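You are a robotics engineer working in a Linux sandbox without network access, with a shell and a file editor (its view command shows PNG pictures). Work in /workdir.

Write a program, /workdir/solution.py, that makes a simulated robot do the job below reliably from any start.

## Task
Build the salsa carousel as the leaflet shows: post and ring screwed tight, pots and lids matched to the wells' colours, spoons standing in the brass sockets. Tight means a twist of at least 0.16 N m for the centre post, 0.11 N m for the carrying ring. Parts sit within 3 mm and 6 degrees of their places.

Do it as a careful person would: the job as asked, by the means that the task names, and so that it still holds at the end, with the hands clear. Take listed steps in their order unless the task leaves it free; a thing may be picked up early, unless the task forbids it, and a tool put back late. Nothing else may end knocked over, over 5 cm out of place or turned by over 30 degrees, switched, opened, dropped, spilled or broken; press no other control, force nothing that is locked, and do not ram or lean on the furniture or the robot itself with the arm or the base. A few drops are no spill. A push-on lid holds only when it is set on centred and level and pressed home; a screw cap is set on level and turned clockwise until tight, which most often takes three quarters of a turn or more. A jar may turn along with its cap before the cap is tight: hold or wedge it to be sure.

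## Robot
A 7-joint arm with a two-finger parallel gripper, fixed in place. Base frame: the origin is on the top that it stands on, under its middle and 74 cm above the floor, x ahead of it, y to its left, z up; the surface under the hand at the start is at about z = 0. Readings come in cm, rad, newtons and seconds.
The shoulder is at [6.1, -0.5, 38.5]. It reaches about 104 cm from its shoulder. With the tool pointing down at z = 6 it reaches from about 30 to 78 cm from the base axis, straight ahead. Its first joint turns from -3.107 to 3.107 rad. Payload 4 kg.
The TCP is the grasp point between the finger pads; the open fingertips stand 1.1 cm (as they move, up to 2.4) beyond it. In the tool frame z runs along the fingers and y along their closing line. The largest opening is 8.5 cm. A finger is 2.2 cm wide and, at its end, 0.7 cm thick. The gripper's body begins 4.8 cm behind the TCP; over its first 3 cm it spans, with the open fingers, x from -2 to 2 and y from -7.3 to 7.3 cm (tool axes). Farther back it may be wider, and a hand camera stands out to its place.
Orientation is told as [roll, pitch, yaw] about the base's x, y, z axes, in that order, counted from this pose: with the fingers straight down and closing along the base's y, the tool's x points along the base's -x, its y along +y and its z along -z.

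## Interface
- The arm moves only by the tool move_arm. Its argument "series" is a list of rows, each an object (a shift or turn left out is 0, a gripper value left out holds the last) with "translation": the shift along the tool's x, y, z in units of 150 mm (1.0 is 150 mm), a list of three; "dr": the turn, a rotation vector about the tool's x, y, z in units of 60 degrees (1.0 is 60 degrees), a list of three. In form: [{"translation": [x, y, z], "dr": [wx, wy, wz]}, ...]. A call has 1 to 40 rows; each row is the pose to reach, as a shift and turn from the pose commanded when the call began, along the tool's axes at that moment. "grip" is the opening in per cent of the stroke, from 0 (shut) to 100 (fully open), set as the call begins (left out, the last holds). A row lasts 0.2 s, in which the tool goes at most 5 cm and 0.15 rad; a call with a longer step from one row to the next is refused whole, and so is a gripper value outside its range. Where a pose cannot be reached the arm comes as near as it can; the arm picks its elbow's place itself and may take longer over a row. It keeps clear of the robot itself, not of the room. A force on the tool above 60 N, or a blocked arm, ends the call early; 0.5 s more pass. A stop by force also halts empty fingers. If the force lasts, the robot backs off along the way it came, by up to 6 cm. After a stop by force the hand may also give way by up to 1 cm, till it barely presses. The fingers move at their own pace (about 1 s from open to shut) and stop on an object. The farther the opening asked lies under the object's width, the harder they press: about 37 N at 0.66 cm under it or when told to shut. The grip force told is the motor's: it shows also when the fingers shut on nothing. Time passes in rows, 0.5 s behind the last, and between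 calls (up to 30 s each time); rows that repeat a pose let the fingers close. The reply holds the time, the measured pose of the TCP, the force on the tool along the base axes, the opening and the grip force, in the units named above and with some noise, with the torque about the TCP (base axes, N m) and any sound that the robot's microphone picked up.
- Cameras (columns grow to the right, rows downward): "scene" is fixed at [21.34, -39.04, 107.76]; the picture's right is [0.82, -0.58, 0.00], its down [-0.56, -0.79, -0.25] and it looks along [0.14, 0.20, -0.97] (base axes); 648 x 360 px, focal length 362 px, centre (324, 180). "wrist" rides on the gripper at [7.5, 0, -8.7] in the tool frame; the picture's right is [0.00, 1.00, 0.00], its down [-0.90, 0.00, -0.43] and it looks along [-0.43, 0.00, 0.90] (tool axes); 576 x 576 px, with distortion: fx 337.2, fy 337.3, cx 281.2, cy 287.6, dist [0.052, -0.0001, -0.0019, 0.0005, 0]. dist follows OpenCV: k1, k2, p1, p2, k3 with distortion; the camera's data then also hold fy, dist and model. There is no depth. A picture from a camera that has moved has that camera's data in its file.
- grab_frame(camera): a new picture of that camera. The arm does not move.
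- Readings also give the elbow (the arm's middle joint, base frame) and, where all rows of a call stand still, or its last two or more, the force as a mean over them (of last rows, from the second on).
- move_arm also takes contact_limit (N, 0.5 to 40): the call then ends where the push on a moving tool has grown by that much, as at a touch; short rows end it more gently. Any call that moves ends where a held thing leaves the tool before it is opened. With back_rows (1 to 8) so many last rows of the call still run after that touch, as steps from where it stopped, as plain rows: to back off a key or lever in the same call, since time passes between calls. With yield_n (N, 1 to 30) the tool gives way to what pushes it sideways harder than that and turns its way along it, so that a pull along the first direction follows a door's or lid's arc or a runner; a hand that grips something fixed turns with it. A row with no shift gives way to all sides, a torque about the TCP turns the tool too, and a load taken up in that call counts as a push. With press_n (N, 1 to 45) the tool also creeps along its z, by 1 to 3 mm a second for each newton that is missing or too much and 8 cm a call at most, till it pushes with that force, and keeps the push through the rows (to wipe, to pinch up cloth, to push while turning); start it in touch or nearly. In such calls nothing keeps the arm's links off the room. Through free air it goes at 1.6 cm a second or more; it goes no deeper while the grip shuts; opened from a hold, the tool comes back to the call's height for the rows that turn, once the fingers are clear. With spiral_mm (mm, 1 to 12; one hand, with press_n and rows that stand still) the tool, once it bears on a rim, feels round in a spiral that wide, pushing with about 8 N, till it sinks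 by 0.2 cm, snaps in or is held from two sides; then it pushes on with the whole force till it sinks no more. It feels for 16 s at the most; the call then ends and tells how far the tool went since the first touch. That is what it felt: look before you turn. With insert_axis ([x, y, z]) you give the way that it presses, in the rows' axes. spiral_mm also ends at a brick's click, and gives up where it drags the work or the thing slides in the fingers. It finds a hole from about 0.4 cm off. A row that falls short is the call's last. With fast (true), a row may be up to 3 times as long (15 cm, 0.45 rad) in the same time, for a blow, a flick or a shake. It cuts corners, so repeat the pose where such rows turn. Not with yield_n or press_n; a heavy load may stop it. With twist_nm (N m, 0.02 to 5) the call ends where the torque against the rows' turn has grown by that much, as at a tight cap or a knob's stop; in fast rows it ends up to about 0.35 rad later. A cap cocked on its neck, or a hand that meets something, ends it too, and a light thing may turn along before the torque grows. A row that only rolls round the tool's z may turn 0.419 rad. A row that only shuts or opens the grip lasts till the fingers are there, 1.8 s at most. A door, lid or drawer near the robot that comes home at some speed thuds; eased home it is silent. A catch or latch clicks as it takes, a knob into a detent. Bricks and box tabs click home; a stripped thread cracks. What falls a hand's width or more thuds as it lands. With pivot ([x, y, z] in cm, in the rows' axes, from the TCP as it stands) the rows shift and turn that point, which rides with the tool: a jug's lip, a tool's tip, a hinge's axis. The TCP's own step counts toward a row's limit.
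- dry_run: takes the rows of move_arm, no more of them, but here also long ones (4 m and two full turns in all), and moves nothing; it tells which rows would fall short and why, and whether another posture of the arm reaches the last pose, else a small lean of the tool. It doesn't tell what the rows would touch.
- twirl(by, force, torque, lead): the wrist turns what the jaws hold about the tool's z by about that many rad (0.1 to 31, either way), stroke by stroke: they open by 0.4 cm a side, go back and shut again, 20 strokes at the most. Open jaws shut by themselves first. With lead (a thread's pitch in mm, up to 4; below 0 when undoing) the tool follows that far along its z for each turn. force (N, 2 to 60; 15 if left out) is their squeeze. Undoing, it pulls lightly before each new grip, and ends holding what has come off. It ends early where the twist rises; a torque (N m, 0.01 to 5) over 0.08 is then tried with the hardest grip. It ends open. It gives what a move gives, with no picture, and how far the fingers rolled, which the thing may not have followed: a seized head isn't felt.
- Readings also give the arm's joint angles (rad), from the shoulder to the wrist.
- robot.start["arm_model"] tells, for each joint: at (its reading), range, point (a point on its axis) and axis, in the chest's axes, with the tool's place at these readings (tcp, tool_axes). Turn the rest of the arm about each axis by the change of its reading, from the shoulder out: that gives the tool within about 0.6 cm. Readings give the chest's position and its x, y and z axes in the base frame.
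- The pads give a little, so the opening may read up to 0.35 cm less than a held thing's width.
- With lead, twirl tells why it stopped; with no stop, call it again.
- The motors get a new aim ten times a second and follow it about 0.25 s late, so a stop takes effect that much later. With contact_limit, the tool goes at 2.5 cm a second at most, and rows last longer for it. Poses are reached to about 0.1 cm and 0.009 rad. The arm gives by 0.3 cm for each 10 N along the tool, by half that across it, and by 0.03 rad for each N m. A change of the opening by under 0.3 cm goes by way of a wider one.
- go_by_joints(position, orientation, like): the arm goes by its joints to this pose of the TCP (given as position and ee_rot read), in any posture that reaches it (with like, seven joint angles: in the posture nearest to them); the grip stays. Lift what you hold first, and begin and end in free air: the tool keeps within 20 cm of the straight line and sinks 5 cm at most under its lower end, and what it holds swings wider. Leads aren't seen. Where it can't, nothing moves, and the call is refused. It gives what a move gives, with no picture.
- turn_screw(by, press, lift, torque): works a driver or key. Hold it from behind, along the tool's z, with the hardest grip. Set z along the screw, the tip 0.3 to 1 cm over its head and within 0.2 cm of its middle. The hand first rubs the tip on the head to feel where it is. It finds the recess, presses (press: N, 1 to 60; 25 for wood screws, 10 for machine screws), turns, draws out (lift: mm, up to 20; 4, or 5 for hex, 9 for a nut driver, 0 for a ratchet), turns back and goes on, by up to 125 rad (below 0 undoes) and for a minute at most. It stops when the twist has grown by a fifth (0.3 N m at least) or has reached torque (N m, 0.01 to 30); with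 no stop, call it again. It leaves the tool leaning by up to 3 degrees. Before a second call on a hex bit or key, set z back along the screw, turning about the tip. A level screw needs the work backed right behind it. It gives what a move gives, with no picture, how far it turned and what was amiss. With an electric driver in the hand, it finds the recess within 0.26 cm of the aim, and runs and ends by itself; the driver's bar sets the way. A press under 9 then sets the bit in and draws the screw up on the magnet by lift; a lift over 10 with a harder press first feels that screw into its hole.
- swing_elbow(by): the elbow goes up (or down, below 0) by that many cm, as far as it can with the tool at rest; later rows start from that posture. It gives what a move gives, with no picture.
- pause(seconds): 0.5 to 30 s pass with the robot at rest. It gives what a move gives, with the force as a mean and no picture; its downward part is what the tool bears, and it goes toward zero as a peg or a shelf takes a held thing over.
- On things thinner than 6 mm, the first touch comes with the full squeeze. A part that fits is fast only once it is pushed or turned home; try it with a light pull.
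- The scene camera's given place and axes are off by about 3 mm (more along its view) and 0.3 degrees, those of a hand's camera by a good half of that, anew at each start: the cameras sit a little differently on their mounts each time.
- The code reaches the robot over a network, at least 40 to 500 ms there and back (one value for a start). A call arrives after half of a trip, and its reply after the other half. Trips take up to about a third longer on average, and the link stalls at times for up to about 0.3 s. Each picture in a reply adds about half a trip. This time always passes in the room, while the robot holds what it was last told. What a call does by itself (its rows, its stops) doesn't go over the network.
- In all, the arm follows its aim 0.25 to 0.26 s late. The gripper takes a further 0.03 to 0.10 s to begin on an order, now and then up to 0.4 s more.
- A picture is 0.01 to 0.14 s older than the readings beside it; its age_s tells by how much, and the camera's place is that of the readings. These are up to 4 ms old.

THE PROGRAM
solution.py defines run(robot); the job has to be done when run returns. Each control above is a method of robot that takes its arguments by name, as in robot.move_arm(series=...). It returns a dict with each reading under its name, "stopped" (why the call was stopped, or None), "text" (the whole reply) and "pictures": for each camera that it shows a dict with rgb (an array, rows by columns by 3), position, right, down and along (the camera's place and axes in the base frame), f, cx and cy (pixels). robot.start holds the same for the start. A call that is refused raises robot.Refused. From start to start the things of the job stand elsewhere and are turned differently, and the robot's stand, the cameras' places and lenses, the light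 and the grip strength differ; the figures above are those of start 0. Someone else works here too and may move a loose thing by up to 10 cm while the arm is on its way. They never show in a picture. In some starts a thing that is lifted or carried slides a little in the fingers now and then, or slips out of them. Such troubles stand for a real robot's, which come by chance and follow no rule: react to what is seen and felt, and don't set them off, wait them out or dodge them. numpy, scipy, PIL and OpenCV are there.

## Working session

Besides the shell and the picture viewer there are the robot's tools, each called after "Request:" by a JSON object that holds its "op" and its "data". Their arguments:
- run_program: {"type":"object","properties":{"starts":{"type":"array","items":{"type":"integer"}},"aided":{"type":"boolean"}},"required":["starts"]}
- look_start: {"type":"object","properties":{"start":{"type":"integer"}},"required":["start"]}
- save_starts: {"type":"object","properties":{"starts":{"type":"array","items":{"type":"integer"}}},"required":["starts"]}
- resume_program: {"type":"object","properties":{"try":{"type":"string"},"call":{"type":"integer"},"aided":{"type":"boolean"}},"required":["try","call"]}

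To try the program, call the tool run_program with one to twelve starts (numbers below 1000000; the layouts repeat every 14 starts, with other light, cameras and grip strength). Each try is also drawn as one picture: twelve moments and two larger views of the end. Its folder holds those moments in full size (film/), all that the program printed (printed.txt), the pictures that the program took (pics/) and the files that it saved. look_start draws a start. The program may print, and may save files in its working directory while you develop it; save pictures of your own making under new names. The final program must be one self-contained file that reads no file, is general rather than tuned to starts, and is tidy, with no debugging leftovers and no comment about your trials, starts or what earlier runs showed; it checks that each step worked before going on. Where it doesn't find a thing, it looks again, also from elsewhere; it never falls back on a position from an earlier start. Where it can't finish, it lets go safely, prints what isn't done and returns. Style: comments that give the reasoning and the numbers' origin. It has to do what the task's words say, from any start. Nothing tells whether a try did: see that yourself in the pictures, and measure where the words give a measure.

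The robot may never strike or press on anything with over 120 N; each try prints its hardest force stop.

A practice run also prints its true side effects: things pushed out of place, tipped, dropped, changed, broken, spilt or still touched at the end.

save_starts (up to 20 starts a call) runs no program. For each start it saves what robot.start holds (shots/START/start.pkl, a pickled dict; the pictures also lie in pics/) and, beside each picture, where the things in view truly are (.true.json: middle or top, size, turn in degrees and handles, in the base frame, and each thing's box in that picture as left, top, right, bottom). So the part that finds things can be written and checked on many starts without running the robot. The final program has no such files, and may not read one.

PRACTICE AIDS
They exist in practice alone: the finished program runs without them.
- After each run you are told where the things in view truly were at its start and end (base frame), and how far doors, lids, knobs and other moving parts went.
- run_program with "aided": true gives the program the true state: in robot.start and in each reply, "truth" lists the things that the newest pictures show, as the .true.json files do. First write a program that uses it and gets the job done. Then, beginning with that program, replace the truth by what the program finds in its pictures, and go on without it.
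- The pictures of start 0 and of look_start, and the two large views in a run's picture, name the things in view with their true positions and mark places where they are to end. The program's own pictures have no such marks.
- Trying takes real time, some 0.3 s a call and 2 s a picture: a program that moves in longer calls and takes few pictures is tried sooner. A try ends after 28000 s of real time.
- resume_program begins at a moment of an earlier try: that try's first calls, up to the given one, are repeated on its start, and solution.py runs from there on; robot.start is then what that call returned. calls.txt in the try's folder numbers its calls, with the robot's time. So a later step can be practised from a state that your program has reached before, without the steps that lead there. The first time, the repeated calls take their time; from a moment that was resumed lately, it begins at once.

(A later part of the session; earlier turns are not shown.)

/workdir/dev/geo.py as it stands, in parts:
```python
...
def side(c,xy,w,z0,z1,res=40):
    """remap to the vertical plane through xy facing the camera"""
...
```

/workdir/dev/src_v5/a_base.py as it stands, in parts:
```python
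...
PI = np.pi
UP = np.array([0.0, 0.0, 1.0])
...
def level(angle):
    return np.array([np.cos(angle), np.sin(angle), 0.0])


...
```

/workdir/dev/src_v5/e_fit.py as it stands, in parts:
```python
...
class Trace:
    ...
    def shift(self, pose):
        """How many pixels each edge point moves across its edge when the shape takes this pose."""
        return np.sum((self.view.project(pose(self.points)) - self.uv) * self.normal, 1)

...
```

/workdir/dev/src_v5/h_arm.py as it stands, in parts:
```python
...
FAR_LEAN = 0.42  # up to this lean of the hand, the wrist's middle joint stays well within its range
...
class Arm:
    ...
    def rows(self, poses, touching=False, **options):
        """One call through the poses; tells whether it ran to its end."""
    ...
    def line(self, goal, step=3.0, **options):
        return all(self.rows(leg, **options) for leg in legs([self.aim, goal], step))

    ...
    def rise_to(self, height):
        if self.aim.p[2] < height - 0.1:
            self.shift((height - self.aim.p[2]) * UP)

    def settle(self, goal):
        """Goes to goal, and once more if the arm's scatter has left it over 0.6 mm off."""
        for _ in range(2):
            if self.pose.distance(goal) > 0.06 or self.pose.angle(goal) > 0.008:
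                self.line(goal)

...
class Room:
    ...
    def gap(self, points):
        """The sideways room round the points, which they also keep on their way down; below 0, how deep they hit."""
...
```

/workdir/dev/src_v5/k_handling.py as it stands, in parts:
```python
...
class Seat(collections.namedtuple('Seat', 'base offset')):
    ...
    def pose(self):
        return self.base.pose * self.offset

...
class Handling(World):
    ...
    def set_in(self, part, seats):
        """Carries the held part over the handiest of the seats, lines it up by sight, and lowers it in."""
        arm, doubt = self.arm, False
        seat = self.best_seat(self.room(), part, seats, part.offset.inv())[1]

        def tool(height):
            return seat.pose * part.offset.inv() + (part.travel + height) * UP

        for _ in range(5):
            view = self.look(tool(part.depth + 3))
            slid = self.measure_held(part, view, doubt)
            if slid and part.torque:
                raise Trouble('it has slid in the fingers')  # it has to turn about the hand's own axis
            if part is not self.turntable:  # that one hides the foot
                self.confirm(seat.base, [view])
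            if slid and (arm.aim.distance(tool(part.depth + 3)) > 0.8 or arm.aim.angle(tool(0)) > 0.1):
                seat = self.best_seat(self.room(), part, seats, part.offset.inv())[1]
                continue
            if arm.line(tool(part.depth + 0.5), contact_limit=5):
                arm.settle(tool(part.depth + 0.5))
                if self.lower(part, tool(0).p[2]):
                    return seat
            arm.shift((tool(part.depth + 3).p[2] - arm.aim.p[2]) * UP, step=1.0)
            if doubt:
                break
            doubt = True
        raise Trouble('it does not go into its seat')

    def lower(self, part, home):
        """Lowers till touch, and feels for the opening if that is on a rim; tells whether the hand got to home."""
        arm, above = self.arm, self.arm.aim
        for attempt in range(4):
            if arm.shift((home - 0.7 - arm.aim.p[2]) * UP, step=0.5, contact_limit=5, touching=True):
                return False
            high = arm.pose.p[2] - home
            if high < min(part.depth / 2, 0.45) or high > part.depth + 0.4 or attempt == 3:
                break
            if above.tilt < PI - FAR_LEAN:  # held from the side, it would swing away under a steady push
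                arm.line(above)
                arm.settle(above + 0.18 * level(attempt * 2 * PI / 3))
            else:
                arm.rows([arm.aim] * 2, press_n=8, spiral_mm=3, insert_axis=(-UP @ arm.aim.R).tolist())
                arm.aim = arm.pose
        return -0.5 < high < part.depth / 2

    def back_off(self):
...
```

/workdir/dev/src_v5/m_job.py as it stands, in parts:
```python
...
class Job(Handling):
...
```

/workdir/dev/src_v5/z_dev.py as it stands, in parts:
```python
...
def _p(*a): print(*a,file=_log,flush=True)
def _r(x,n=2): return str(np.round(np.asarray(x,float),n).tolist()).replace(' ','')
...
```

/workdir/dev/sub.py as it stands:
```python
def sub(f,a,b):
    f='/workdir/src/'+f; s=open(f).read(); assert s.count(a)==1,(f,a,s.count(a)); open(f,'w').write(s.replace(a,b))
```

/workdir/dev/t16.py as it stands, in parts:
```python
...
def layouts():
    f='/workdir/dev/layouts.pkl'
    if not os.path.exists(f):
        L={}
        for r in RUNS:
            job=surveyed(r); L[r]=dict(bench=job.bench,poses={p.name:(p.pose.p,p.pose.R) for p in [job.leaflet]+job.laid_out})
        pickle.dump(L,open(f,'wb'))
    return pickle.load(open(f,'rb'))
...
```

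```bash
cd /workdir; cat > /tmp/e.py <<'E'
import sys; sys.path.insert(0,'/workdir/dev')
from sub import sub
sub('k_handling.py','''        arm, above = self.arm, self.arm.aim
        for attempt in range(4):
            if arm.shift((home - 0.7 - arm.aim.p[2]) * UP, step=0.5, contact_limit=5, touching=True):
                return False
            high = arm.pose.p[2] - home
            if high < min(part.depth / 2, 0.45) or high > part.depth + 0.4 or attempt == 3:
                break
            if above.tilt < PI - FAR_LEAN:  # held from the side, it would swing away under a steady push
                arm.line(above)
                arm.settle(above + 0.18 * level(attempt * 2 * PI / 3))
            else:
                arm.rows([arm.aim] * 2, press_n=8, spiral_mm=3, insert_axis=(-UP @ arm.aim.R).tolist())
                arm.aim = arm.pose
        return -0.5 < high < part.depth / 2
''','''        arm, above = self.arm, home + (part.depth + 0.5) * UP
        # Rubbing round would spin the turntable along under a spoon, and would swing what is held from the side.
        # Those tap instead. A socket takes a spoon from 1.2 mm off, so six taps 2 mm out leave no gap.
        taps = part in self.spoons or home.tilt < PI - FAR_LEAN
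        for attempt in range(7 if taps else 4):
            if not attempt:
                arm.settle(above)
            elif taps:
                arm.rise_to(above.p[2])
                arm.settle(above + 0.2 * level(attempt * PI / 3))
            else:
                arm.rows([arm.aim] * 2, press_n=8, spiral_mm=3, insert_axis=(-UP @ arm.aim.R).tolist())
                arm.aim = arm.pose
            if arm.shift((home.p[2] - 0.7 - arm.aim.p[2]) * UP, step=0.5, contact_limit=5, touching=True):
                return False
            high = arm.pose.p[2] - home.p[2]
            if high < min(part.depth / 2, 0.45) or high > part.depth + 0.4:
                break
        return -0.5 < high < part.depth / 2
''')
sub('k_handling.py','''            if arm.line(tool(part.depth + 0.5), contact_limit=5):
                arm.settle(tool(part.depth + 0.5))
                if self.lower(part, tool(0).p[2]):
                    return seat
''','''            if arm.line(tool(part.depth + 0.5), contact_limit=5) and self.lower(part, tool(0)):
                return seat
''')
E
python /tmp/e.py
cat > dev/exp8.py <<'E'

# every spoon's first lowering is aimed 0.15 to 0.3 cm off, to exercise the taps
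_lower=Job.lower; _done=set(); _rng=np.random.default_rng(int(time.time()*1000)%100000)
def _lo(self,part,home):
    if part in self.spoons and part not in _done:
        _done.add(part); e=_rng.uniform(0.15,0.3)*level(_rng.uniform(0,2*PI)); n=_S['n']
        r=_lower(self,part,home+e); _p('OFFAIM',part.name,_r(e),r,'calls',_S['n']-n); return r
    return _lower(self,part,home)
Job.lower=_lo
E
dev/mk.sh /workdir/dev/exp8.py; cat src/b_shape.py src/c_hand.py src/d_view.py
```

```text
2006 ../solution.py

# ---------------------------------------------------------------- shapes

MESH = 0.4  # cm between the points that stand for a surface


def circle(r, z, count=None):
    count = count or max(8, int(2 * PI * r / 0.25))
    a = (np.arange(count) + 0.5) * 2 * PI / count
    return np.c_[r * np.cos(a), r * np.sin(a), np.full(count, z)]


class Lathe:
    """A turned body. Its profile of (r, z) runs outward along the bottom, up, and inward over the top."""

    CELL = 0.02

    def __init__(self, profile, at=(0, 0, 0), axes=np.eye(3), crease=0.6):
        self.profile = np.array(profile, float)
        self.at, self.axes = np.array(at, float), np.array(axes, float)
        self.back = np.linalg.inv(self.axes)
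        self.runs = np.roll(self.profile, -1, 0) - self.profile
        self.normals = unit(self.runs[:, ::-1] * [1, -1])
        bend = np.arctan2(self.runs[:, 1], self.runs[:, 0])
        self.sharp = wrap(bend - np.roll(bend, 1)) > crease
        self.low, high = self.profile[:, 1].min(), self.profile[:, 1].max()
        wide = self.profile[:, 0].max()
        self.middle = self.outward([0, 0, (self.low + high) / 2])
        self.reach = np.hypot(wide, (high - self.low) / 2) * np.linalg.norm(self.axes, 2)
        # The section, shrunk a little so that a ray that grazes the body counts as free.
        section = np.zeros((int((high - self.low) / self.CELL) + 5, int(wide / self.CELL) + 3), np.uint8)
        cv2.fillPoly(section, [np.int32(np.round((self.profile - [0, self.low]) / self.CELL + [0, 2]))], 1)
        self.section = cv2.erode(section, np.ones((5, 5), np.uint8)).astype(bool)

    def outward(self, points):
        return np.asarray(points, float) @ self.axes.T + self.at

    def holds(self, points):
        q = (points - self.at) @ self.back.T
        row = np.clip((q[..., 2] - self.low) / self.CELL + 2.5, 0, self.section.shape[0] - 1)
        col = np.minimum(np.hypot(q[..., 0], q[..., 1]) / self.CELL + 0.5, self.section.shape[1] - 1)
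        return self.section[row.astype(int), col.astype(int)]

    def edges(self, eye):
        """Points on the creases and on the outline as seen from eye, and the edges' directions there."""
        eye = self.back @ (eye - self.at)
        points, ways = [], []
        for k, ((r, z), (nr, nz)) in enumerate(zip(self.profile, self.normals)):
            if r > 0:
                ring = circle(r, z)
                out, rise = ring[:, :2] @ eye[:2] / r - r, eye[2] - z
                front, before = nr * out + nz * rise > 0, self.normals[k - 1] @ [out, rise + 0 * out] > 0
                ring = ring[(front | before) if self.sharp[k] else (front != before)]
                points.append(ring)
                ways.append(np.cross(UP, ring))
            # A cone's outline lies at the two bearings where its normal is square to the line of sight.
            dr, dz = self.runs[k]
            if abs(nr) > 1e-3 and r + r + dr > 0:
                cosine = (r - nz * (eye[2] - z) / nr) / max(np.hypot(*eye[:2]), 1e-6)
                count = int(np.ceil(np.hypot(dr, dz) / 0.25))
                for side in (1, -1) if abs(cosine) < 1 else ():
                    e = level(heading(eye) + side * np.arccos(cosine))
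                    way = e * dr + UP * dz
                    points.append(e * r + UP * z + np.outer((np.arange(count) + 0.5) / count, way))
                    ways.append(np.tile(way, (count, 1)))
        return self.outward(np.vstack(points)), unit(np.vstack(ways) @ self.axes.T)

    def skin(self):
        """Points all over the surface."""
        return self.outward(np.vstack([circle(*(start + t * run), max(4, int(2 * PI * (start + t * run)[0] / MESH)))
                                       for start, run in zip(self.profile, self.runs)
                                       for t in np.arange(0, 1, 1 / np.ceil(np.linalg.norm(run) / MESH + 1e-6))]))


class Mark(Lathe):
    """A painted circle or the mouth of a recess: an edge without a body."""

    def __init__(self, r, z, at=(0, 0, 0)):
        super().__init__([(r, z - 0.01), (r, z), (r - 0.01, z)], at)
        self.sharp = np.array([False, True, False])

    def edges(self, eye):
        ring = circle(*self.profile[1])
        return self.outward(ring), unit(np.cross(UP, ring))


class Box:
    def __init__(self, low, high):
        low, high = np.array(low, float), np.array(high, float)
        self.middle, self.half = (low + high) / 2, (high - low) / 2
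        self.reach = np.linalg.norm(self.half)

    def holds(self, points):
        return np.all(np.abs(points - self.middle) < self.half - 0.04, -1)

    def edges(self, eye):
        points, ways = [], []
        for k in range(3):
            along = np.arange(0.12 - self.half[k], self.half[k], 0.25)
            for signs in ((0, 1, 1), (0, 1, -1), (0, -1, 1), (0, -1, -1)):
                points.append(self.middle + np.roll(signs, k) * self.half + np.outer(along, np.eye(3)[k]))
                ways.append(np.tile(np.eye(3)[k], (len(along), 1)))
        return np.vstack(points), np.vstack(ways)

    def skin(self):
        grid = np.stack(np.meshgrid(*[np.linspace(-h, h, int(2 * h / MESH) + 2) for h in self.half]), -1)
        grid = grid.reshape(-1, 3)
        return self.middle + grid[np.any(np.abs(grid) > self.half - 1e-6, 1)]


def edges_of(bodies, eye):
    return map(np.vstack, zip(*[body.edges(eye) for body in bodies]))


def hidden(points, eye, things):
    """Which points lie behind one of the (bodies, pose) things, by walking along the lines of sight."""
    result = np.zeros(len(points), bool)
    for bodies, pose in things:
        local = pose.inv()
        start = local(points)
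        rays = unit(local(eye) - start)
        for body in bodies:
            if isinstance(body, Mark):
                continue
            ahead = np.sum((body.middle - start) * rays, 1)
            chord2 = body.reach ** 2 - np.sum((body.middle - start) ** 2, 1) + ahead ** 2
            chord = np.sqrt(np.maximum(chord2, 0))
            near = np.flatnonzero((chord2 > 0) & (ahead + chord > 0) & ~result)
            if len(near):
                steps = np.maximum(ahead - chord, 0.1)[near, None] + np.arange(0, 2 * body.reach, 0.16)
                result[near] = body.holds(start[near, None] + steps[..., None] * rays[near, None]).any(1)
    return result


# ---------------------------------------------------------------- the hand

def fingertip(width):
    """How far the fingertips stand beyond the TCP: they swing on 5.7 cm links, from 2.4 shut to 1.1 open."""
    return 2.4 - 5.7 + np.sqrt(5.7 ** 2 - max(width / 2 - 0.63, 0) ** 2)


def hand_prisms(width):
    """The gripper as convex (y, z) outlines, each with its half thickness along the tool's x."""
    y, tip = width / 2, fingertip(width)
    angle = np.arcsin(min((y - 0.57) / 5.75, 1)) + 0.1
    knuckle = np.array([3.06, -8.35]) + 3.17 * level(0.68 - angle)[:2]
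    side = [([(y, tip), (y + 0.75, tip), (y + 1.4, tip - 2.2), (y + 1.4, tip - 3.75), (y, tip - 3.75)], 1.1),
            ([(y + 0.1, tip - 3.75), (y + 1.4, tip - 3.2), (y + 3.2, tip - 4.8), knuckle + (0.7, 0),
              (3.0, -9.0), (0.6, -7.7)], 1.95)]
    palm = np.array([(-3.7, -6.3), (3.7, -6.3), (3.7, -14), (-3.7, -14)]), 3.5
    return [(np.array(outline) * (s, 1), half) for outline, half in side for s in (1, -1)] + [palm]


def hand_corners(width):
    return [np.vstack([np.c_[np.full(len(outline), x), outline] for x in (-half, half)])
            for outline, half in hand_prisms(width)]


@functools.lru_cache(None)
def hand_skin(width):
    """Points on the fingers, the palm, the last link and the camera, in the tool's axes."""
    points = []
    for outline, half in hand_prisms(width)[:-1]:
        for a, b in zip(outline, np.roll(outline, -1, 0)):
            yz = np.linspace(a, b, int(np.linalg.norm(b - a) / 0.6) + 2)
            points += [np.c_[np.full(len(yz), x), yz] for x in np.linspace(-half, half, int(half / 0.3) + 2)]
    points += [circle(r, z, 24) for r, z in ((0.8, -6.3), (1.8, -6.3), (2.8, -6.3), (3.6, -6.6), (3.8, -8), (3.8, -10))]
    points += [circle(4.6, z, 24) for z in range(-14, -34, -3)]
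    points.append(Box((3, -4.6, -12), (10, 4.6, -7.5)).skin()[::5])
    return np.vstack(points)


def hand_axes(yaw, pitch=0.0):
    """Fingers down, closing across yaw; the camera stands out against yaw. Pitch leans the hand toward yaw."""
    return rot_z(yaw) @ rot([0, pitch, 0]) @ TOOL_DOWN



# ---------------------------------------------------------------- pictures

def sample(image, uv):
    flat = np.float32(uv).reshape(-1, 2)
    padded = np.zeros((-(-len(flat) // 1024) * 1024, 2), np.float32)  # remap takes no maps over 32767 long
    padded[:len(flat)] = flat
    found = cv2.remap(image, padded.reshape(-1, 1024, 2), None, cv2.INTER_LINEAR, borderMode=cv2.BORDER_CONSTANT)
    return found.reshape((-1,) + image.shape[2:])[:len(flat)].reshape(uv.shape[:-1] + image.shape[2:])


def camera_of(picture):
    u, _, vt = np.linalg.svd(np.array([picture['right'], picture['down'], picture['along']], float).T)
    return Pose(picture['position'], u @ vt)


class View:
    """A picture of the wrist camera, freed of its lens's distortion.

    mount is the correction of the camera's given place, shared by all views. free marks what the hand doesn't hide.
    """

    def __init__(self, picture, tool, width, mount):
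        self.given, self.tool, self.mount = camera_of(picture), tool, mount
        self.lens = np.array([[picture['f'], 0, picture['cx']], [0, picture.get('fy', picture['f']), picture['cy']],
                              [0, 0, 1]])
        rgb = np.float32(picture['rgb'])
        maps = cv2.initUndistortRectifyMap(self.lens, np.array(picture.get('dist', np.zeros(5)), float), None,
                                           self.lens, rgb.shape[1::-1], cv2.CV_32FC1)
        self.soft = np.maximum(cv2.remap(cv2.GaussianBlur(rgb, (0, 0), 0.6), *maps, cv2.INTER_LANCZOS4), 0)
        hand = cv2.remap(np.zeros(rgb.shape[:2], np.uint8), *maps, cv2.INTER_NEAREST, borderValue=1)
        for corners in hand_corners(width):
            corners[:, 2] = np.maximum(corners[:, 2], -8.0)  # the rest lies behind the camera
            cv2.fillConvexPoly(hand, cv2.convexHull(np.int32(np.clip(self.project(tool(corners)), -3000, 3000))), 1)
        hand[[0, -1]] = hand[:, [0, -1]] = 1
        self.free = np.float32(1 - cv2.dilate(hand, np.ones((9, 9), np.uint8)))
        self.paints = None

    @property
    def camera(self):
        return self.given.nudged(self.mount)

    def project(self, points):
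        q = self.camera.inv()(points) @ self.lens.T
        return q[..., :2] / np.maximum(q[..., 2:], 1e-3)

    def pixels(self, places, points):
        """The flat index of the pixel of each place + each point. What is out of view falls on the picture's border."""
        camera, (height, width) = self.camera, self.free.shape
        a, b = (np.float32(self.lens @ (array @ camera.R).T) for array in (places - camera.p, points))
        scale = 1 / np.maximum(a[2, :, None] + b[2], 1e-3)
        u, v = (np.int32(np.clip((a[k, :, None] + b[k]) * scale + 0.5, 0, end - 1))
                for k, end in enumerate((width, height)))
        return v * width + u

    def shows(self, points):
        return sample(self.free, self.project(points)) > 0.99

    def from_hand(self):
        """The same view in the tool's axes."""
        view = copy.copy(self)
        view.given = self.tool.inv() * self.given
        return view
```

```bash
cd /workdir; cat src/e_fit.py src/f_parts.py
```

```text
# ---------------------------------------------------------------- fitting shapes to edges

class Trace:
    """The edges that a shape at a pose should show in a view, and the picture's contrast across each of them."""

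    STEP = 0.5   # pixels between samples across an edge
    FAINT = 0.012  # change of log brightness per pixel: about twice what wood grain gives

    def __init__(self, view, bodies, pose, others, span):
        self.view = view
        eye = view.camera.p
        points, ways = edges_of(bodies, pose.inv()(eye))
        keep = np.flatnonzero(view.shows(pose(points)))
        keep = keep[~hidden(pose(points[keep]), eye, [(bodies, pose)] + list(others))]
        self.points, ways = points[keep], ways[keep]
        self.uv = view.project(pose(self.points))
        along = view.project(pose(self.points + 0.05 * ways)) - self.uv
        # An edge that runs along the line of sight is short in the picture and counts for little.
        self.weight = np.minimum(np.linalg.norm(along, axis=1) * 5 / 3.0, 1)
        along = unit(along)
        self.normal = along[:, ::-1] * (1, -1)
        self.offsets = np.arange(-span - 1, span + 1.1, self.STEP)
        if not len(keep):
            self.contrast = np.zeros((0, len(self.offsets)))
            return
        line = self.uv[:, None] + self.offsets[:, None] * self.normal[:, None]
        strip = sum(sample(view.soft, line + t * along[:, None]) for t in (-1.2, 0, 1.2)) / 3
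        self.contrast = np.linalg.norm(np.gradient(strip, self.STEP, axis=1), axis=2) / np.sqrt(3)
        # Taken as a share of the brightness there, an edge is as strong in the shade as in the light.
        self.contrast *= (sample(view.free, line) > 0.99) / (strip.mean((1, 2))[:, None] + 30)

    def shift(self, pose):
        """How many pixels each edge point moves across its edge when the shape takes this pose."""
        return np.sum((self.view.project(pose(self.points)) - self.uv) * self.normal, 1)

    def support(self, shifts):
        """How much edge there is at these shifts; the last axis runs over the points."""
        c = self.contrast
        crest = c - 0.35 * (np.roll(c, 4, 1) + np.roll(c, -4, 1))  # favours sharp edges over shading
        worth = np.clip(crest, 0, None)
        worth = worth / (worth + 2 * self.FAINT) * self.weight[:, None]
        worth[:, [0, -1]] = 0
        index = np.clip(np.rint((shifts - self.offsets[0]) / self.STEP), 0, len(self.offsets) - 1).astype(int)
        return worth[np.arange(len(c)), index].sum(-1)

    def crests(self, within):
        """For each point the sub-pixel place of the best edge within so many pixels, and the trust in it."""
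        c = self.contrast
        peak = np.zeros_like(c)
        peak[:, 1:-1] = c[:, 1:-1] * (c[:, 1:-1] >= c[:, :-2]) * (c[:, 1:-1] > c[:, 2:]) * (c[:, :-2] * c[:, 2:] > 0)
        rank = np.sqrt(peak) * (peak > self.FAINT) * np.clip(1 - (self.offsets / within) ** 2 / 2, 0, None)
        rows, k = np.arange(len(c)), np.clip(rank.argmax(1), 1, c.shape[1] - 2)
        left, top, right = c[rows, k - 1], c[rows, k], c[rows, k + 1]
        place = self.offsets[k] + self.STEP * np.clip((left - right) / (2 * (left + right - 2 * top) - 1e-9), -1, 1)
        return place, (rank[rows, k] > 0) * top / (top + 2 * self.FAINT) * self.weight


def solve(residuals, prior, scales):
    """Robust Gauss-Newton from zero. residuals(x) gives (pixels, trust); prior is the spread expected of x.

    In each round, residuals over that round's scale count for less.
    """
    x = np.zeros(len(prior))
    r, trust = residuals(x)
    jacobian = np.array([(residuals(step)[0] - r) / 1e-4 for step in np.eye(len(x)) * 1e-4]).T
    for scale in scales:
        weight = trust / (1 + ((r + jacobian @ x) / scale) ** 2)
        x = -np.linalg.solve(jacobian.T * weight @ jacobian + np.diag(np.asarray(prior, float) ** -2.0),
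                             jacobian.T * weight @ r)
    return x


def twists(pose, frame, spans):
    """Moves of a part along and about the axes of frame, by spans (x, y, z, then the turns), in its own axes."""
    local = frame.inv() * pose
    moves = np.diag(np.array(spans, float))[np.flatnonzero(spans)]
    return np.c_[(moves[:, :3] + np.cross(moves[:, 3:], local.p)) @ local.R, moves[:, 3:] @ local.R]


Fit = collections.namedtuple('Fit', 'pose support count')


def fit(views, bodies, pose, spans, frame=None, others=()):
    """Moves a shape onto the edges in the views, searching within spans along and about the axes of frame.

    The result tells what share of its visible edges the pictures bear out, and how many points of them are in view.
    """
    free = twists(pose, frame or Pose(pose.p), spans)

    def traces(span):
        made = [Trace(view, bodies, pose, others, span) for view in views]
        return [trace for trace in made if len(trace.points) > 3]

    def slopes(trace):
        return np.array([trace.shift(pose.nudged(1e-3 * twist)) * 1e3 for twist in free])

    # Coarse: score a spread of moves against the contrast profiles, twice, the second time more finely.
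    spread = qmc.Halton(len(free), scramble=False).random(500 * len(free)) * 2 - 1
    spread[0] = 0
    nearest = min(np.linalg.norm(view.camera.p - pose(bodies[0].middle)) for view in views)
    for scale in 1.0, 0.3:
        seen = traces(min(40.0, 3 + scale * 450 / nearest * max(*spans[:3], 4 * max(spans[3:]))))
        if not seen:
            return Fit(pose, 0.0, 0)
        score = sum(trace.support(scale * spread @ slopes(trace)) for trace in seen)
        pose = pose.nudged(scale * spread[np.argmax(score * (1 - 0.03 * scale * np.sum(spread ** 2, 1)))] @ free)
    # Fine: least squares on the nearest crests.
    for within in 2.0, 1.2:
        seen = traces(3)
        if not seen:
            return Fit(pose, 0.0, 0)
        place, trust = map(np.concatenate, zip(*[trace.crests(within) for trace in seen]))

        def residuals(x):
            return np.concatenate([trace.shift(pose.nudged(x @ free)) for trace in seen]) - place, trust

        x = solve(residuals, np.full(len(free), 0.5), [0.6] * 4)
        left = residuals(x)[0]
        pose = pose.nudged(x @ free)
    weight = np.concatenate([trace.weight for trace in seen])
    return Fit(pose, np.average((trust > 0) & (np.abs(left) < 0.9), weights=weight), weight.sum())


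def calibrate(views, things):
    """Corrects the camera's mount, shared by the views, together with the places of the (bodies, pose) things."""
    mount, poses = views[0].mount, [pose for _, pose in things]
    slide = np.eye(6)[[0, 1, 5]]
    for slack in 0.9, 0.25:
        # Each view is first fitted by itself, so that the right edges are matched however far off the mount is.
        seen = []
        for (k, (bodies, _)), view in itertools.product(enumerate(things), views):
            others = things[:k] + things[k + 1:]
            alone = fit([view], bodies, poses[k], (slack, slack, 0, 0, 0, 0), others=others)
            if alone.support > 0.6 and alone.count > 25:
                seen.append((k, Trace(view, bodies, alone.pose, others, 4)))
        if not seen:
            break
        place, trust = map(np.concatenate, zip(*[trace.crests(1.5) for _, trace in seen]))
        before = mount.copy()

        def placed(x):
            mount[:] = before + x[:6]
            return [pose.nudged(step @ slide) for pose, step in zip(poses, x[6:].reshape(-1, 3))]

        def residuals(x):
            moved = placed(x)
            return np.concatenate([trace.shift(moved[k]) for k, trace in seen]) - place, trust

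        prior = [0.2] * 3 + [0.005] * 3 + [0.3, 0.3, 0.02] * len(things)
        poses = placed(solve(residuals, prior, np.geomspace(30, 0.6, 12)))
    return poses

# ---------------------------------------------------------------- the kit

WOOD, DARK, WHITE, BROWN, RED, GREEN, YELLOW, CLAY, OPEN = (1 << k for k in range(9))
COLOURS = {'yellow': YELLOW, 'red': RED, 'green': GREEN}  # the order of the wells, anticlockwise
GLAZES = dict(COLOURS, red=RED | CLAY)                     # in the shade, red glaze looks like clay
WELLS = [6.2 * level(k * 2 * PI / 3) for k in range(3)]   # in the turntable's axes, x toward the yellow well
SOCKETS = [7.4 * level((k + 0.5) * 2 * PI / 3) for k in range(3)]
ROUND = 24                                                 # a round part is tried at so many turns
LEANS = (0, -0.1, -0.2, -0.3, 0.15)                        # pitches of the hand that keep it off the post
ANY_TILT = np.linspace(0, PI, 13)
LONG_TILT = np.r_[0, PI / 2 + 0.15 * np.arange(-9, 6)]     # a long thin thing hardly stands on its head
HOLES = [np.array([x, 0.0, 0.0]) for x in (-6, 0, 6)]     # in the spoon block


def rings(*sizes, count=12):
    return np.vstack([circle(r, z, count) for r, z in sizes])


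def row_of(xs, ys, z):
    return np.array([(x, y, z) for x in xs for y in ys], float)


class Part:
    """A thing of the kit: origin in the middle of its underside, z up. Sizes are in cm, from close-up pictures.

    probes: (paints, points) where the upright part shows one of these paints, or none of them if negative.
    paints: what it may look like from any side.     alike: how many turns about z look the same.
    coat: (paints, points) that tell it from others of its shape, if not all of its surface does.
    tilts: the tilts at which it may come to rest.    steady: the tilt from which it drops back upright.
    height, girth: where it is gripped from above, across one of the yaws, and how wide it is there.
    waists: heights to grip it at from any side.      handles: (use, grip, width) to drag it by, if it has no waists.
    depth: from first overlapping its seat till it rests there.
    travel, torque: how far its thread then draws it down, and the twist that the task calls tight.
    """

    def __init__(self, name, bodies, probes, paints, coat=None, alike=ROUND, tilts=(0,), steady=0.0,
                 height=0.0, girth=0.0, yaws=(0,), pitches=(0,), waists=(), handles=(),
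                 depth=0.0, travel=0.0, torque=0.0):
        self.name, self.bodies, self.probes, self.paints, self.alike = name, bodies, probes, paints, alike
        self.tilts, self.steady, self.girth, self.waists, self.depth = tilts, steady, girth, waists, depth
        self.handles, self.travel, self.torque = handles, travel, torque
        self.grips = [Pose((0, 0, height), hand_axes(yaw, pitch)) for yaw in yaws for pitch in pitches]
        self.skin = np.vstack([body.skin() for body in bodies if not isinstance(body, Mark)])
        self.coat = coat or (paints, self.skin)
        self.radius = np.hypot(self.skin[:, 0], self.skin[:, 1]).max()
        self.middle = self.skin[:, 2].max() / 2 * UP
        self.size = max(self.radius, self.middle[2])
        self.base = self.offset = None  # what carries it (None: nothing that moves), and its pose on that
        self.last = None                # where it was before it got lost

    @property
    def pose(self):
        if self.base is None or self.offset is None:
            return self.offset
        return self.base.pose and self.base.pose * self.offset

    @property
    def fallen(self):
        """Whether it tilts too far to be gripped from above."""
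        return bool(self.waists) and self.pose.tilt > 0.45

    def put(self, pose, base=None):
        self.base, self.offset = base, base.pose.inv() * pose if base else pose

    def lose(self):
        self.last, self.base, self.offset = self.pose or self.last, None, None

    def rides_on(self, other):
        return isinstance(self.base, Part) and (self.base is other or self.base.rides_on(other))

    def end_on(self, offset):
        """Whether, so held, a long part points its top at the camera and shows too little to be measured."""
        return self.tilts is LONG_TILT and offset.R[0, 2] > 0.17

    def spins(self):
        return [spin(k * 2 * PI / self.alike) for k in range(self.alike)]

    def attitudes(self):
        """The ways it may stand or lie, so closely spaced that its ends move by some 7 mm from one to the next."""
        for tilt in self.tilts:
            ways = np.linspace(0, 2 * PI, int(2 * PI * abs(np.sin(tilt)) * self.size / 0.7) + 1, False)
            turns = (0, PI / 2) if tilt else np.arange(0, 2 * PI / self.alike, 0.7 / self.radius)
            for way, turn in itertools.product(ways, (0,) if self.alike == ROUND else turns):
                yield rot_z(way) @ rot([0, tilt, 0]) @ rot_z(turn)


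def make_foot():
    disc = Lathe([(0, 0), (7.8, 0), (7.98, 0.4), (7.98, 1.15), (7.7, 1.35), (0, 1.8)], crease=PI)
    spindle = Lathe([(0, 1.5), (0.6, 1.5), (0.6, 6.53), (0.39, 6.63), (0.39, 7.7), (0.3, 7.8), (0, 7.8)], crease=1)
    probes = [(DARK, rings((4, 1.6), (7.3, 1.4))), (-DARK, rings((9, 0.5), count=24))]
    return Part('foot', [disc, spindle], probes, DARK)


def make_bearing():
    body = Lathe([(0.65, 0), (2.32, 0), (2.37, 0.05), (2.37, 0.95), (2.32, 1), (0.65, 1)], crease=1)
    probes = [(YELLOW, rings((1.2, 1), (1.9, 1))), (-YELLOW, rings((3, 0.5))), (-YELLOW, rings((0.15, 1), count=4))]
    return Part('bearing ring', [body], probes, YELLOW, tilts=ANY_TILT[:7], steady=1.0,
                height=2.4, girth=4.7, waists=(0.5,), depth=6.0)


def make_turntable():
    bodies = [Lathe([(0.65, 0), (9.7, 0), (9.81, 0.15), (9.81, 1.38), (9.7, 1.48), (0.65, 1.48)], crease=1.2),
              Lathe([(0.63, 1.2), (1.77, 1.2), (1.77, 3.61), (0.63, 3.61)])]
    bodies += [Mark(r, 1.48, well) for well in WELLS for r in (3.2, 2.51)]
    bodies += [Lathe([(0.56, 1.2), (0.89, 1.2), (0.89, 3.86), (0.56, 3.86)], socket) for socket in SOCKETS]
    probes = [(BROWN, rings((1.2, 3.6), (9.4, 1.4))), (-BROWN, rings((11, 0.7), count=18))]
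    probes += [(paint, rings((2.8, 1.5), (1.2, 1.2), count=6) + well) for paint, well in zip(COLOURS.values(), WELLS)]
    handles = [(0, Pose(socket + 4.6 * UP, hand_axes(k * PI / 8)), 1.78) for socket in SOCKETS for k in range(16)]
    return Part('turntable', bodies, probes, BROWN | RED | GREEN | YELLOW, alike=1, tilts=np.arange(12) * 0.07,
                height=4.2, girth=3.5, yaws=np.arange(24) * PI / 12, handles=handles, depth=5.0)


def make_post():
    wood = Lathe([(0, 0), (1.48, 0), (1.5, 1.69), (1.08, 2.42), (1.08, 3.63), (1.39, 5.1), (1.4, 7.62), (1.09, 8.57),
                  (0, 8.57)])
    stud = Lathe([(0, 8.3), (0.29, 8.3), (0.29, 9.42), (0.22, 9.54), (0, 9.54)], crease=PI)
    probes = [(WHITE, rings((0.08, 9.3), count=3)), (WOOD, rings((0.9, 8), (0.9, 5), (1, 1), count=6)),
              (WOOD, rings((2.5, 0)))]
    return Part('centre post', [wood, stud], probes, WOOD, tilts=LONG_TILT, steady=0.12,
                height=7.2, girth=2.8, waists=(6.3, 4.0, 1.0), depth=0.8, travel=0.5, torque=0.16)


def make_ring():
    base = Lathe([(0, 0), (1.08, 0), (1.08, 1.23), (0.35, 1.8), (0, 1.8)])
    on_edge = rot([PI / 2, 0, 0])  # the loop stands in the part's xz plane
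    loop = Lathe(circle(0.29, 0, 12)[:, :2] + (1.68, 0), (0, 0, 3.36), on_edge)
    probes = [(YELLOW, rings((0.5, 1.2), count=6)), (YELLOW, circle(1.68, 0, 12) @ on_edge.T + 3.36 * UP),
              (WOOD, rings((2.0, 0), (2.8, 0)))]
    return Part('carrying ring', [base, loop], probes, YELLOW, alike=2, tilts=ANY_TILT[:10], steady=0.25,
                height=4.2, girth=0.6, waists=(3.36, 0.7), depth=0.65, travel=0.4, torque=0.11)


def make_pot(colour):
    body = Lathe([(0, 0), (2.28, 0), (2.28, 0.65), (2.9, 1.9), (3.0, 2.5), (2.93, 4.4), (2.99, 5.26), (2.64, 5.26),
                  (2.64, 2.8), (1.8, 0.8), (0, 0.8)], crease=1.7)
    paint = COLOURS[colour]
    probes = [(CLAY, rings((1, 5.2), (2.1, 5.2), count=8)), (-CLAY, rings((3.4, 5.2))),
              (paint, rings((2.87, 5.2), count=24))]
    band = [Mark(2.99, 3.29), Mark(2.96, 4.07)]
    outside = rings((1.4, 0), (2.2, 0.4), (2.45, 1.3), (2.85, 2.5), (2.85, 4.7), (2.82, 5.26), count=24)
    return Part(colour + ' pot', [body, Mark(2.64, 5.26)] + band, probes, paint | CLAY, (GLAZES[colour], outside),
                tilts=ANY_TILT, steady=0.4, height=4.6, girth=5.9, pitches=LEANS, waists=(3.2,), depth=0.7)


def make_lid(colour):
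    body = Lathe([(0, 0), (2.4, 0), (2.4, 0.69), (2.98, 0.69), (2.98, 0.99), (0.7, 1.76), (0.65, 2.2), (0.88, 2.37),
                  (0.88, 3.26), (0.7, 3.42), (0, 3.42)], crease=1.4)
    paint = COLOURS[colour]
    probes = [(paint, rings((1.6, 1.5), (2.6, 1.1))), (WOOD, rings((3.8, 0.6))),
              (paint, rings((0.2, 1.7), (0.3, 3.2), count=4))]
    return Part(colour + ' lid', [body], probes, GLAZES[colour], tilts=ANY_TILT, steady=0.9,
                height=4.2, girth=1.75, pitches=LEANS, waists=(0.85, 2.8), depth=0.7)


def make_block():
    bodies = [Box((-8, -1.8, 0), (8, 1.8, 3))] + [Mark(0.55, 3, hole) for hole in HOLES]
    along = np.linspace(-7.3, 7.3, 9)
    probes = [(BROWN, row_of(along, (-1.2, 1.2), 3)), (WOOD, row_of(along, (-3.8, 3.8), 1)),
              (WOOD, row_of((-10, 10), (-1.5, 0, 1.5), 1))]
    return Part('spoon block', bodies, probes, BROWN, alike=2)


def make_spoon(number):
    """The bowl is hollow toward the part's x."""
    handle = Lathe([(0, 0), (0.5, 0), (0.5, 7.58), (0, 7.58)])
    bowl = Lathe([(0, -0.77), (0.56, -0.77), (1.14, -0.5), (1.4, 0), (0, 0)], (0.385, 0, 9.46),
                 [(0, 0, 1), (1, 0, 0), (0, 1.27, 0)], crease=1)
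    return Part('spoon %d' % number, [handle, bowl], [], WOOD, alike=1, tilts=LONG_TILT, steady=0.1,
                height=10.9, girth=0.8, yaws=(PI / 2, -PI / 2), pitches=(0, -0.25, 0.25),
                waists=(6.0, 4.5, 3.0, 9.5, 1.2), depth=2.45)


def make_leaflet():
    """An A3 page on a stand; the origin is in the middle of its foot and it leans back toward y by 27 degrees."""
    along = np.linspace(-20.3, 20.3, 15)
    margins = np.vstack([row_of((-20.6, 20.6), (0.51 * z,), z) for z in (2, 4, 6, 8)])
    page = Part('leaflet', [Box((-21, 0, 0), (21, 19.3, 0.5))],
                [(WHITE, row_of(along, (0.25,), 0.5)), (WOOD, row_of(along, (-1.2,), 0)), (WHITE, margins),
                 (-WHITE, row_of((-22.5, 22.5), (0, 0.5, 1), 0.3))], WHITE, alike=1)
    page.skin[:, 2] = np.minimum(page.skin[:, 1] / 0.47 + 1, 27)
    return page
```

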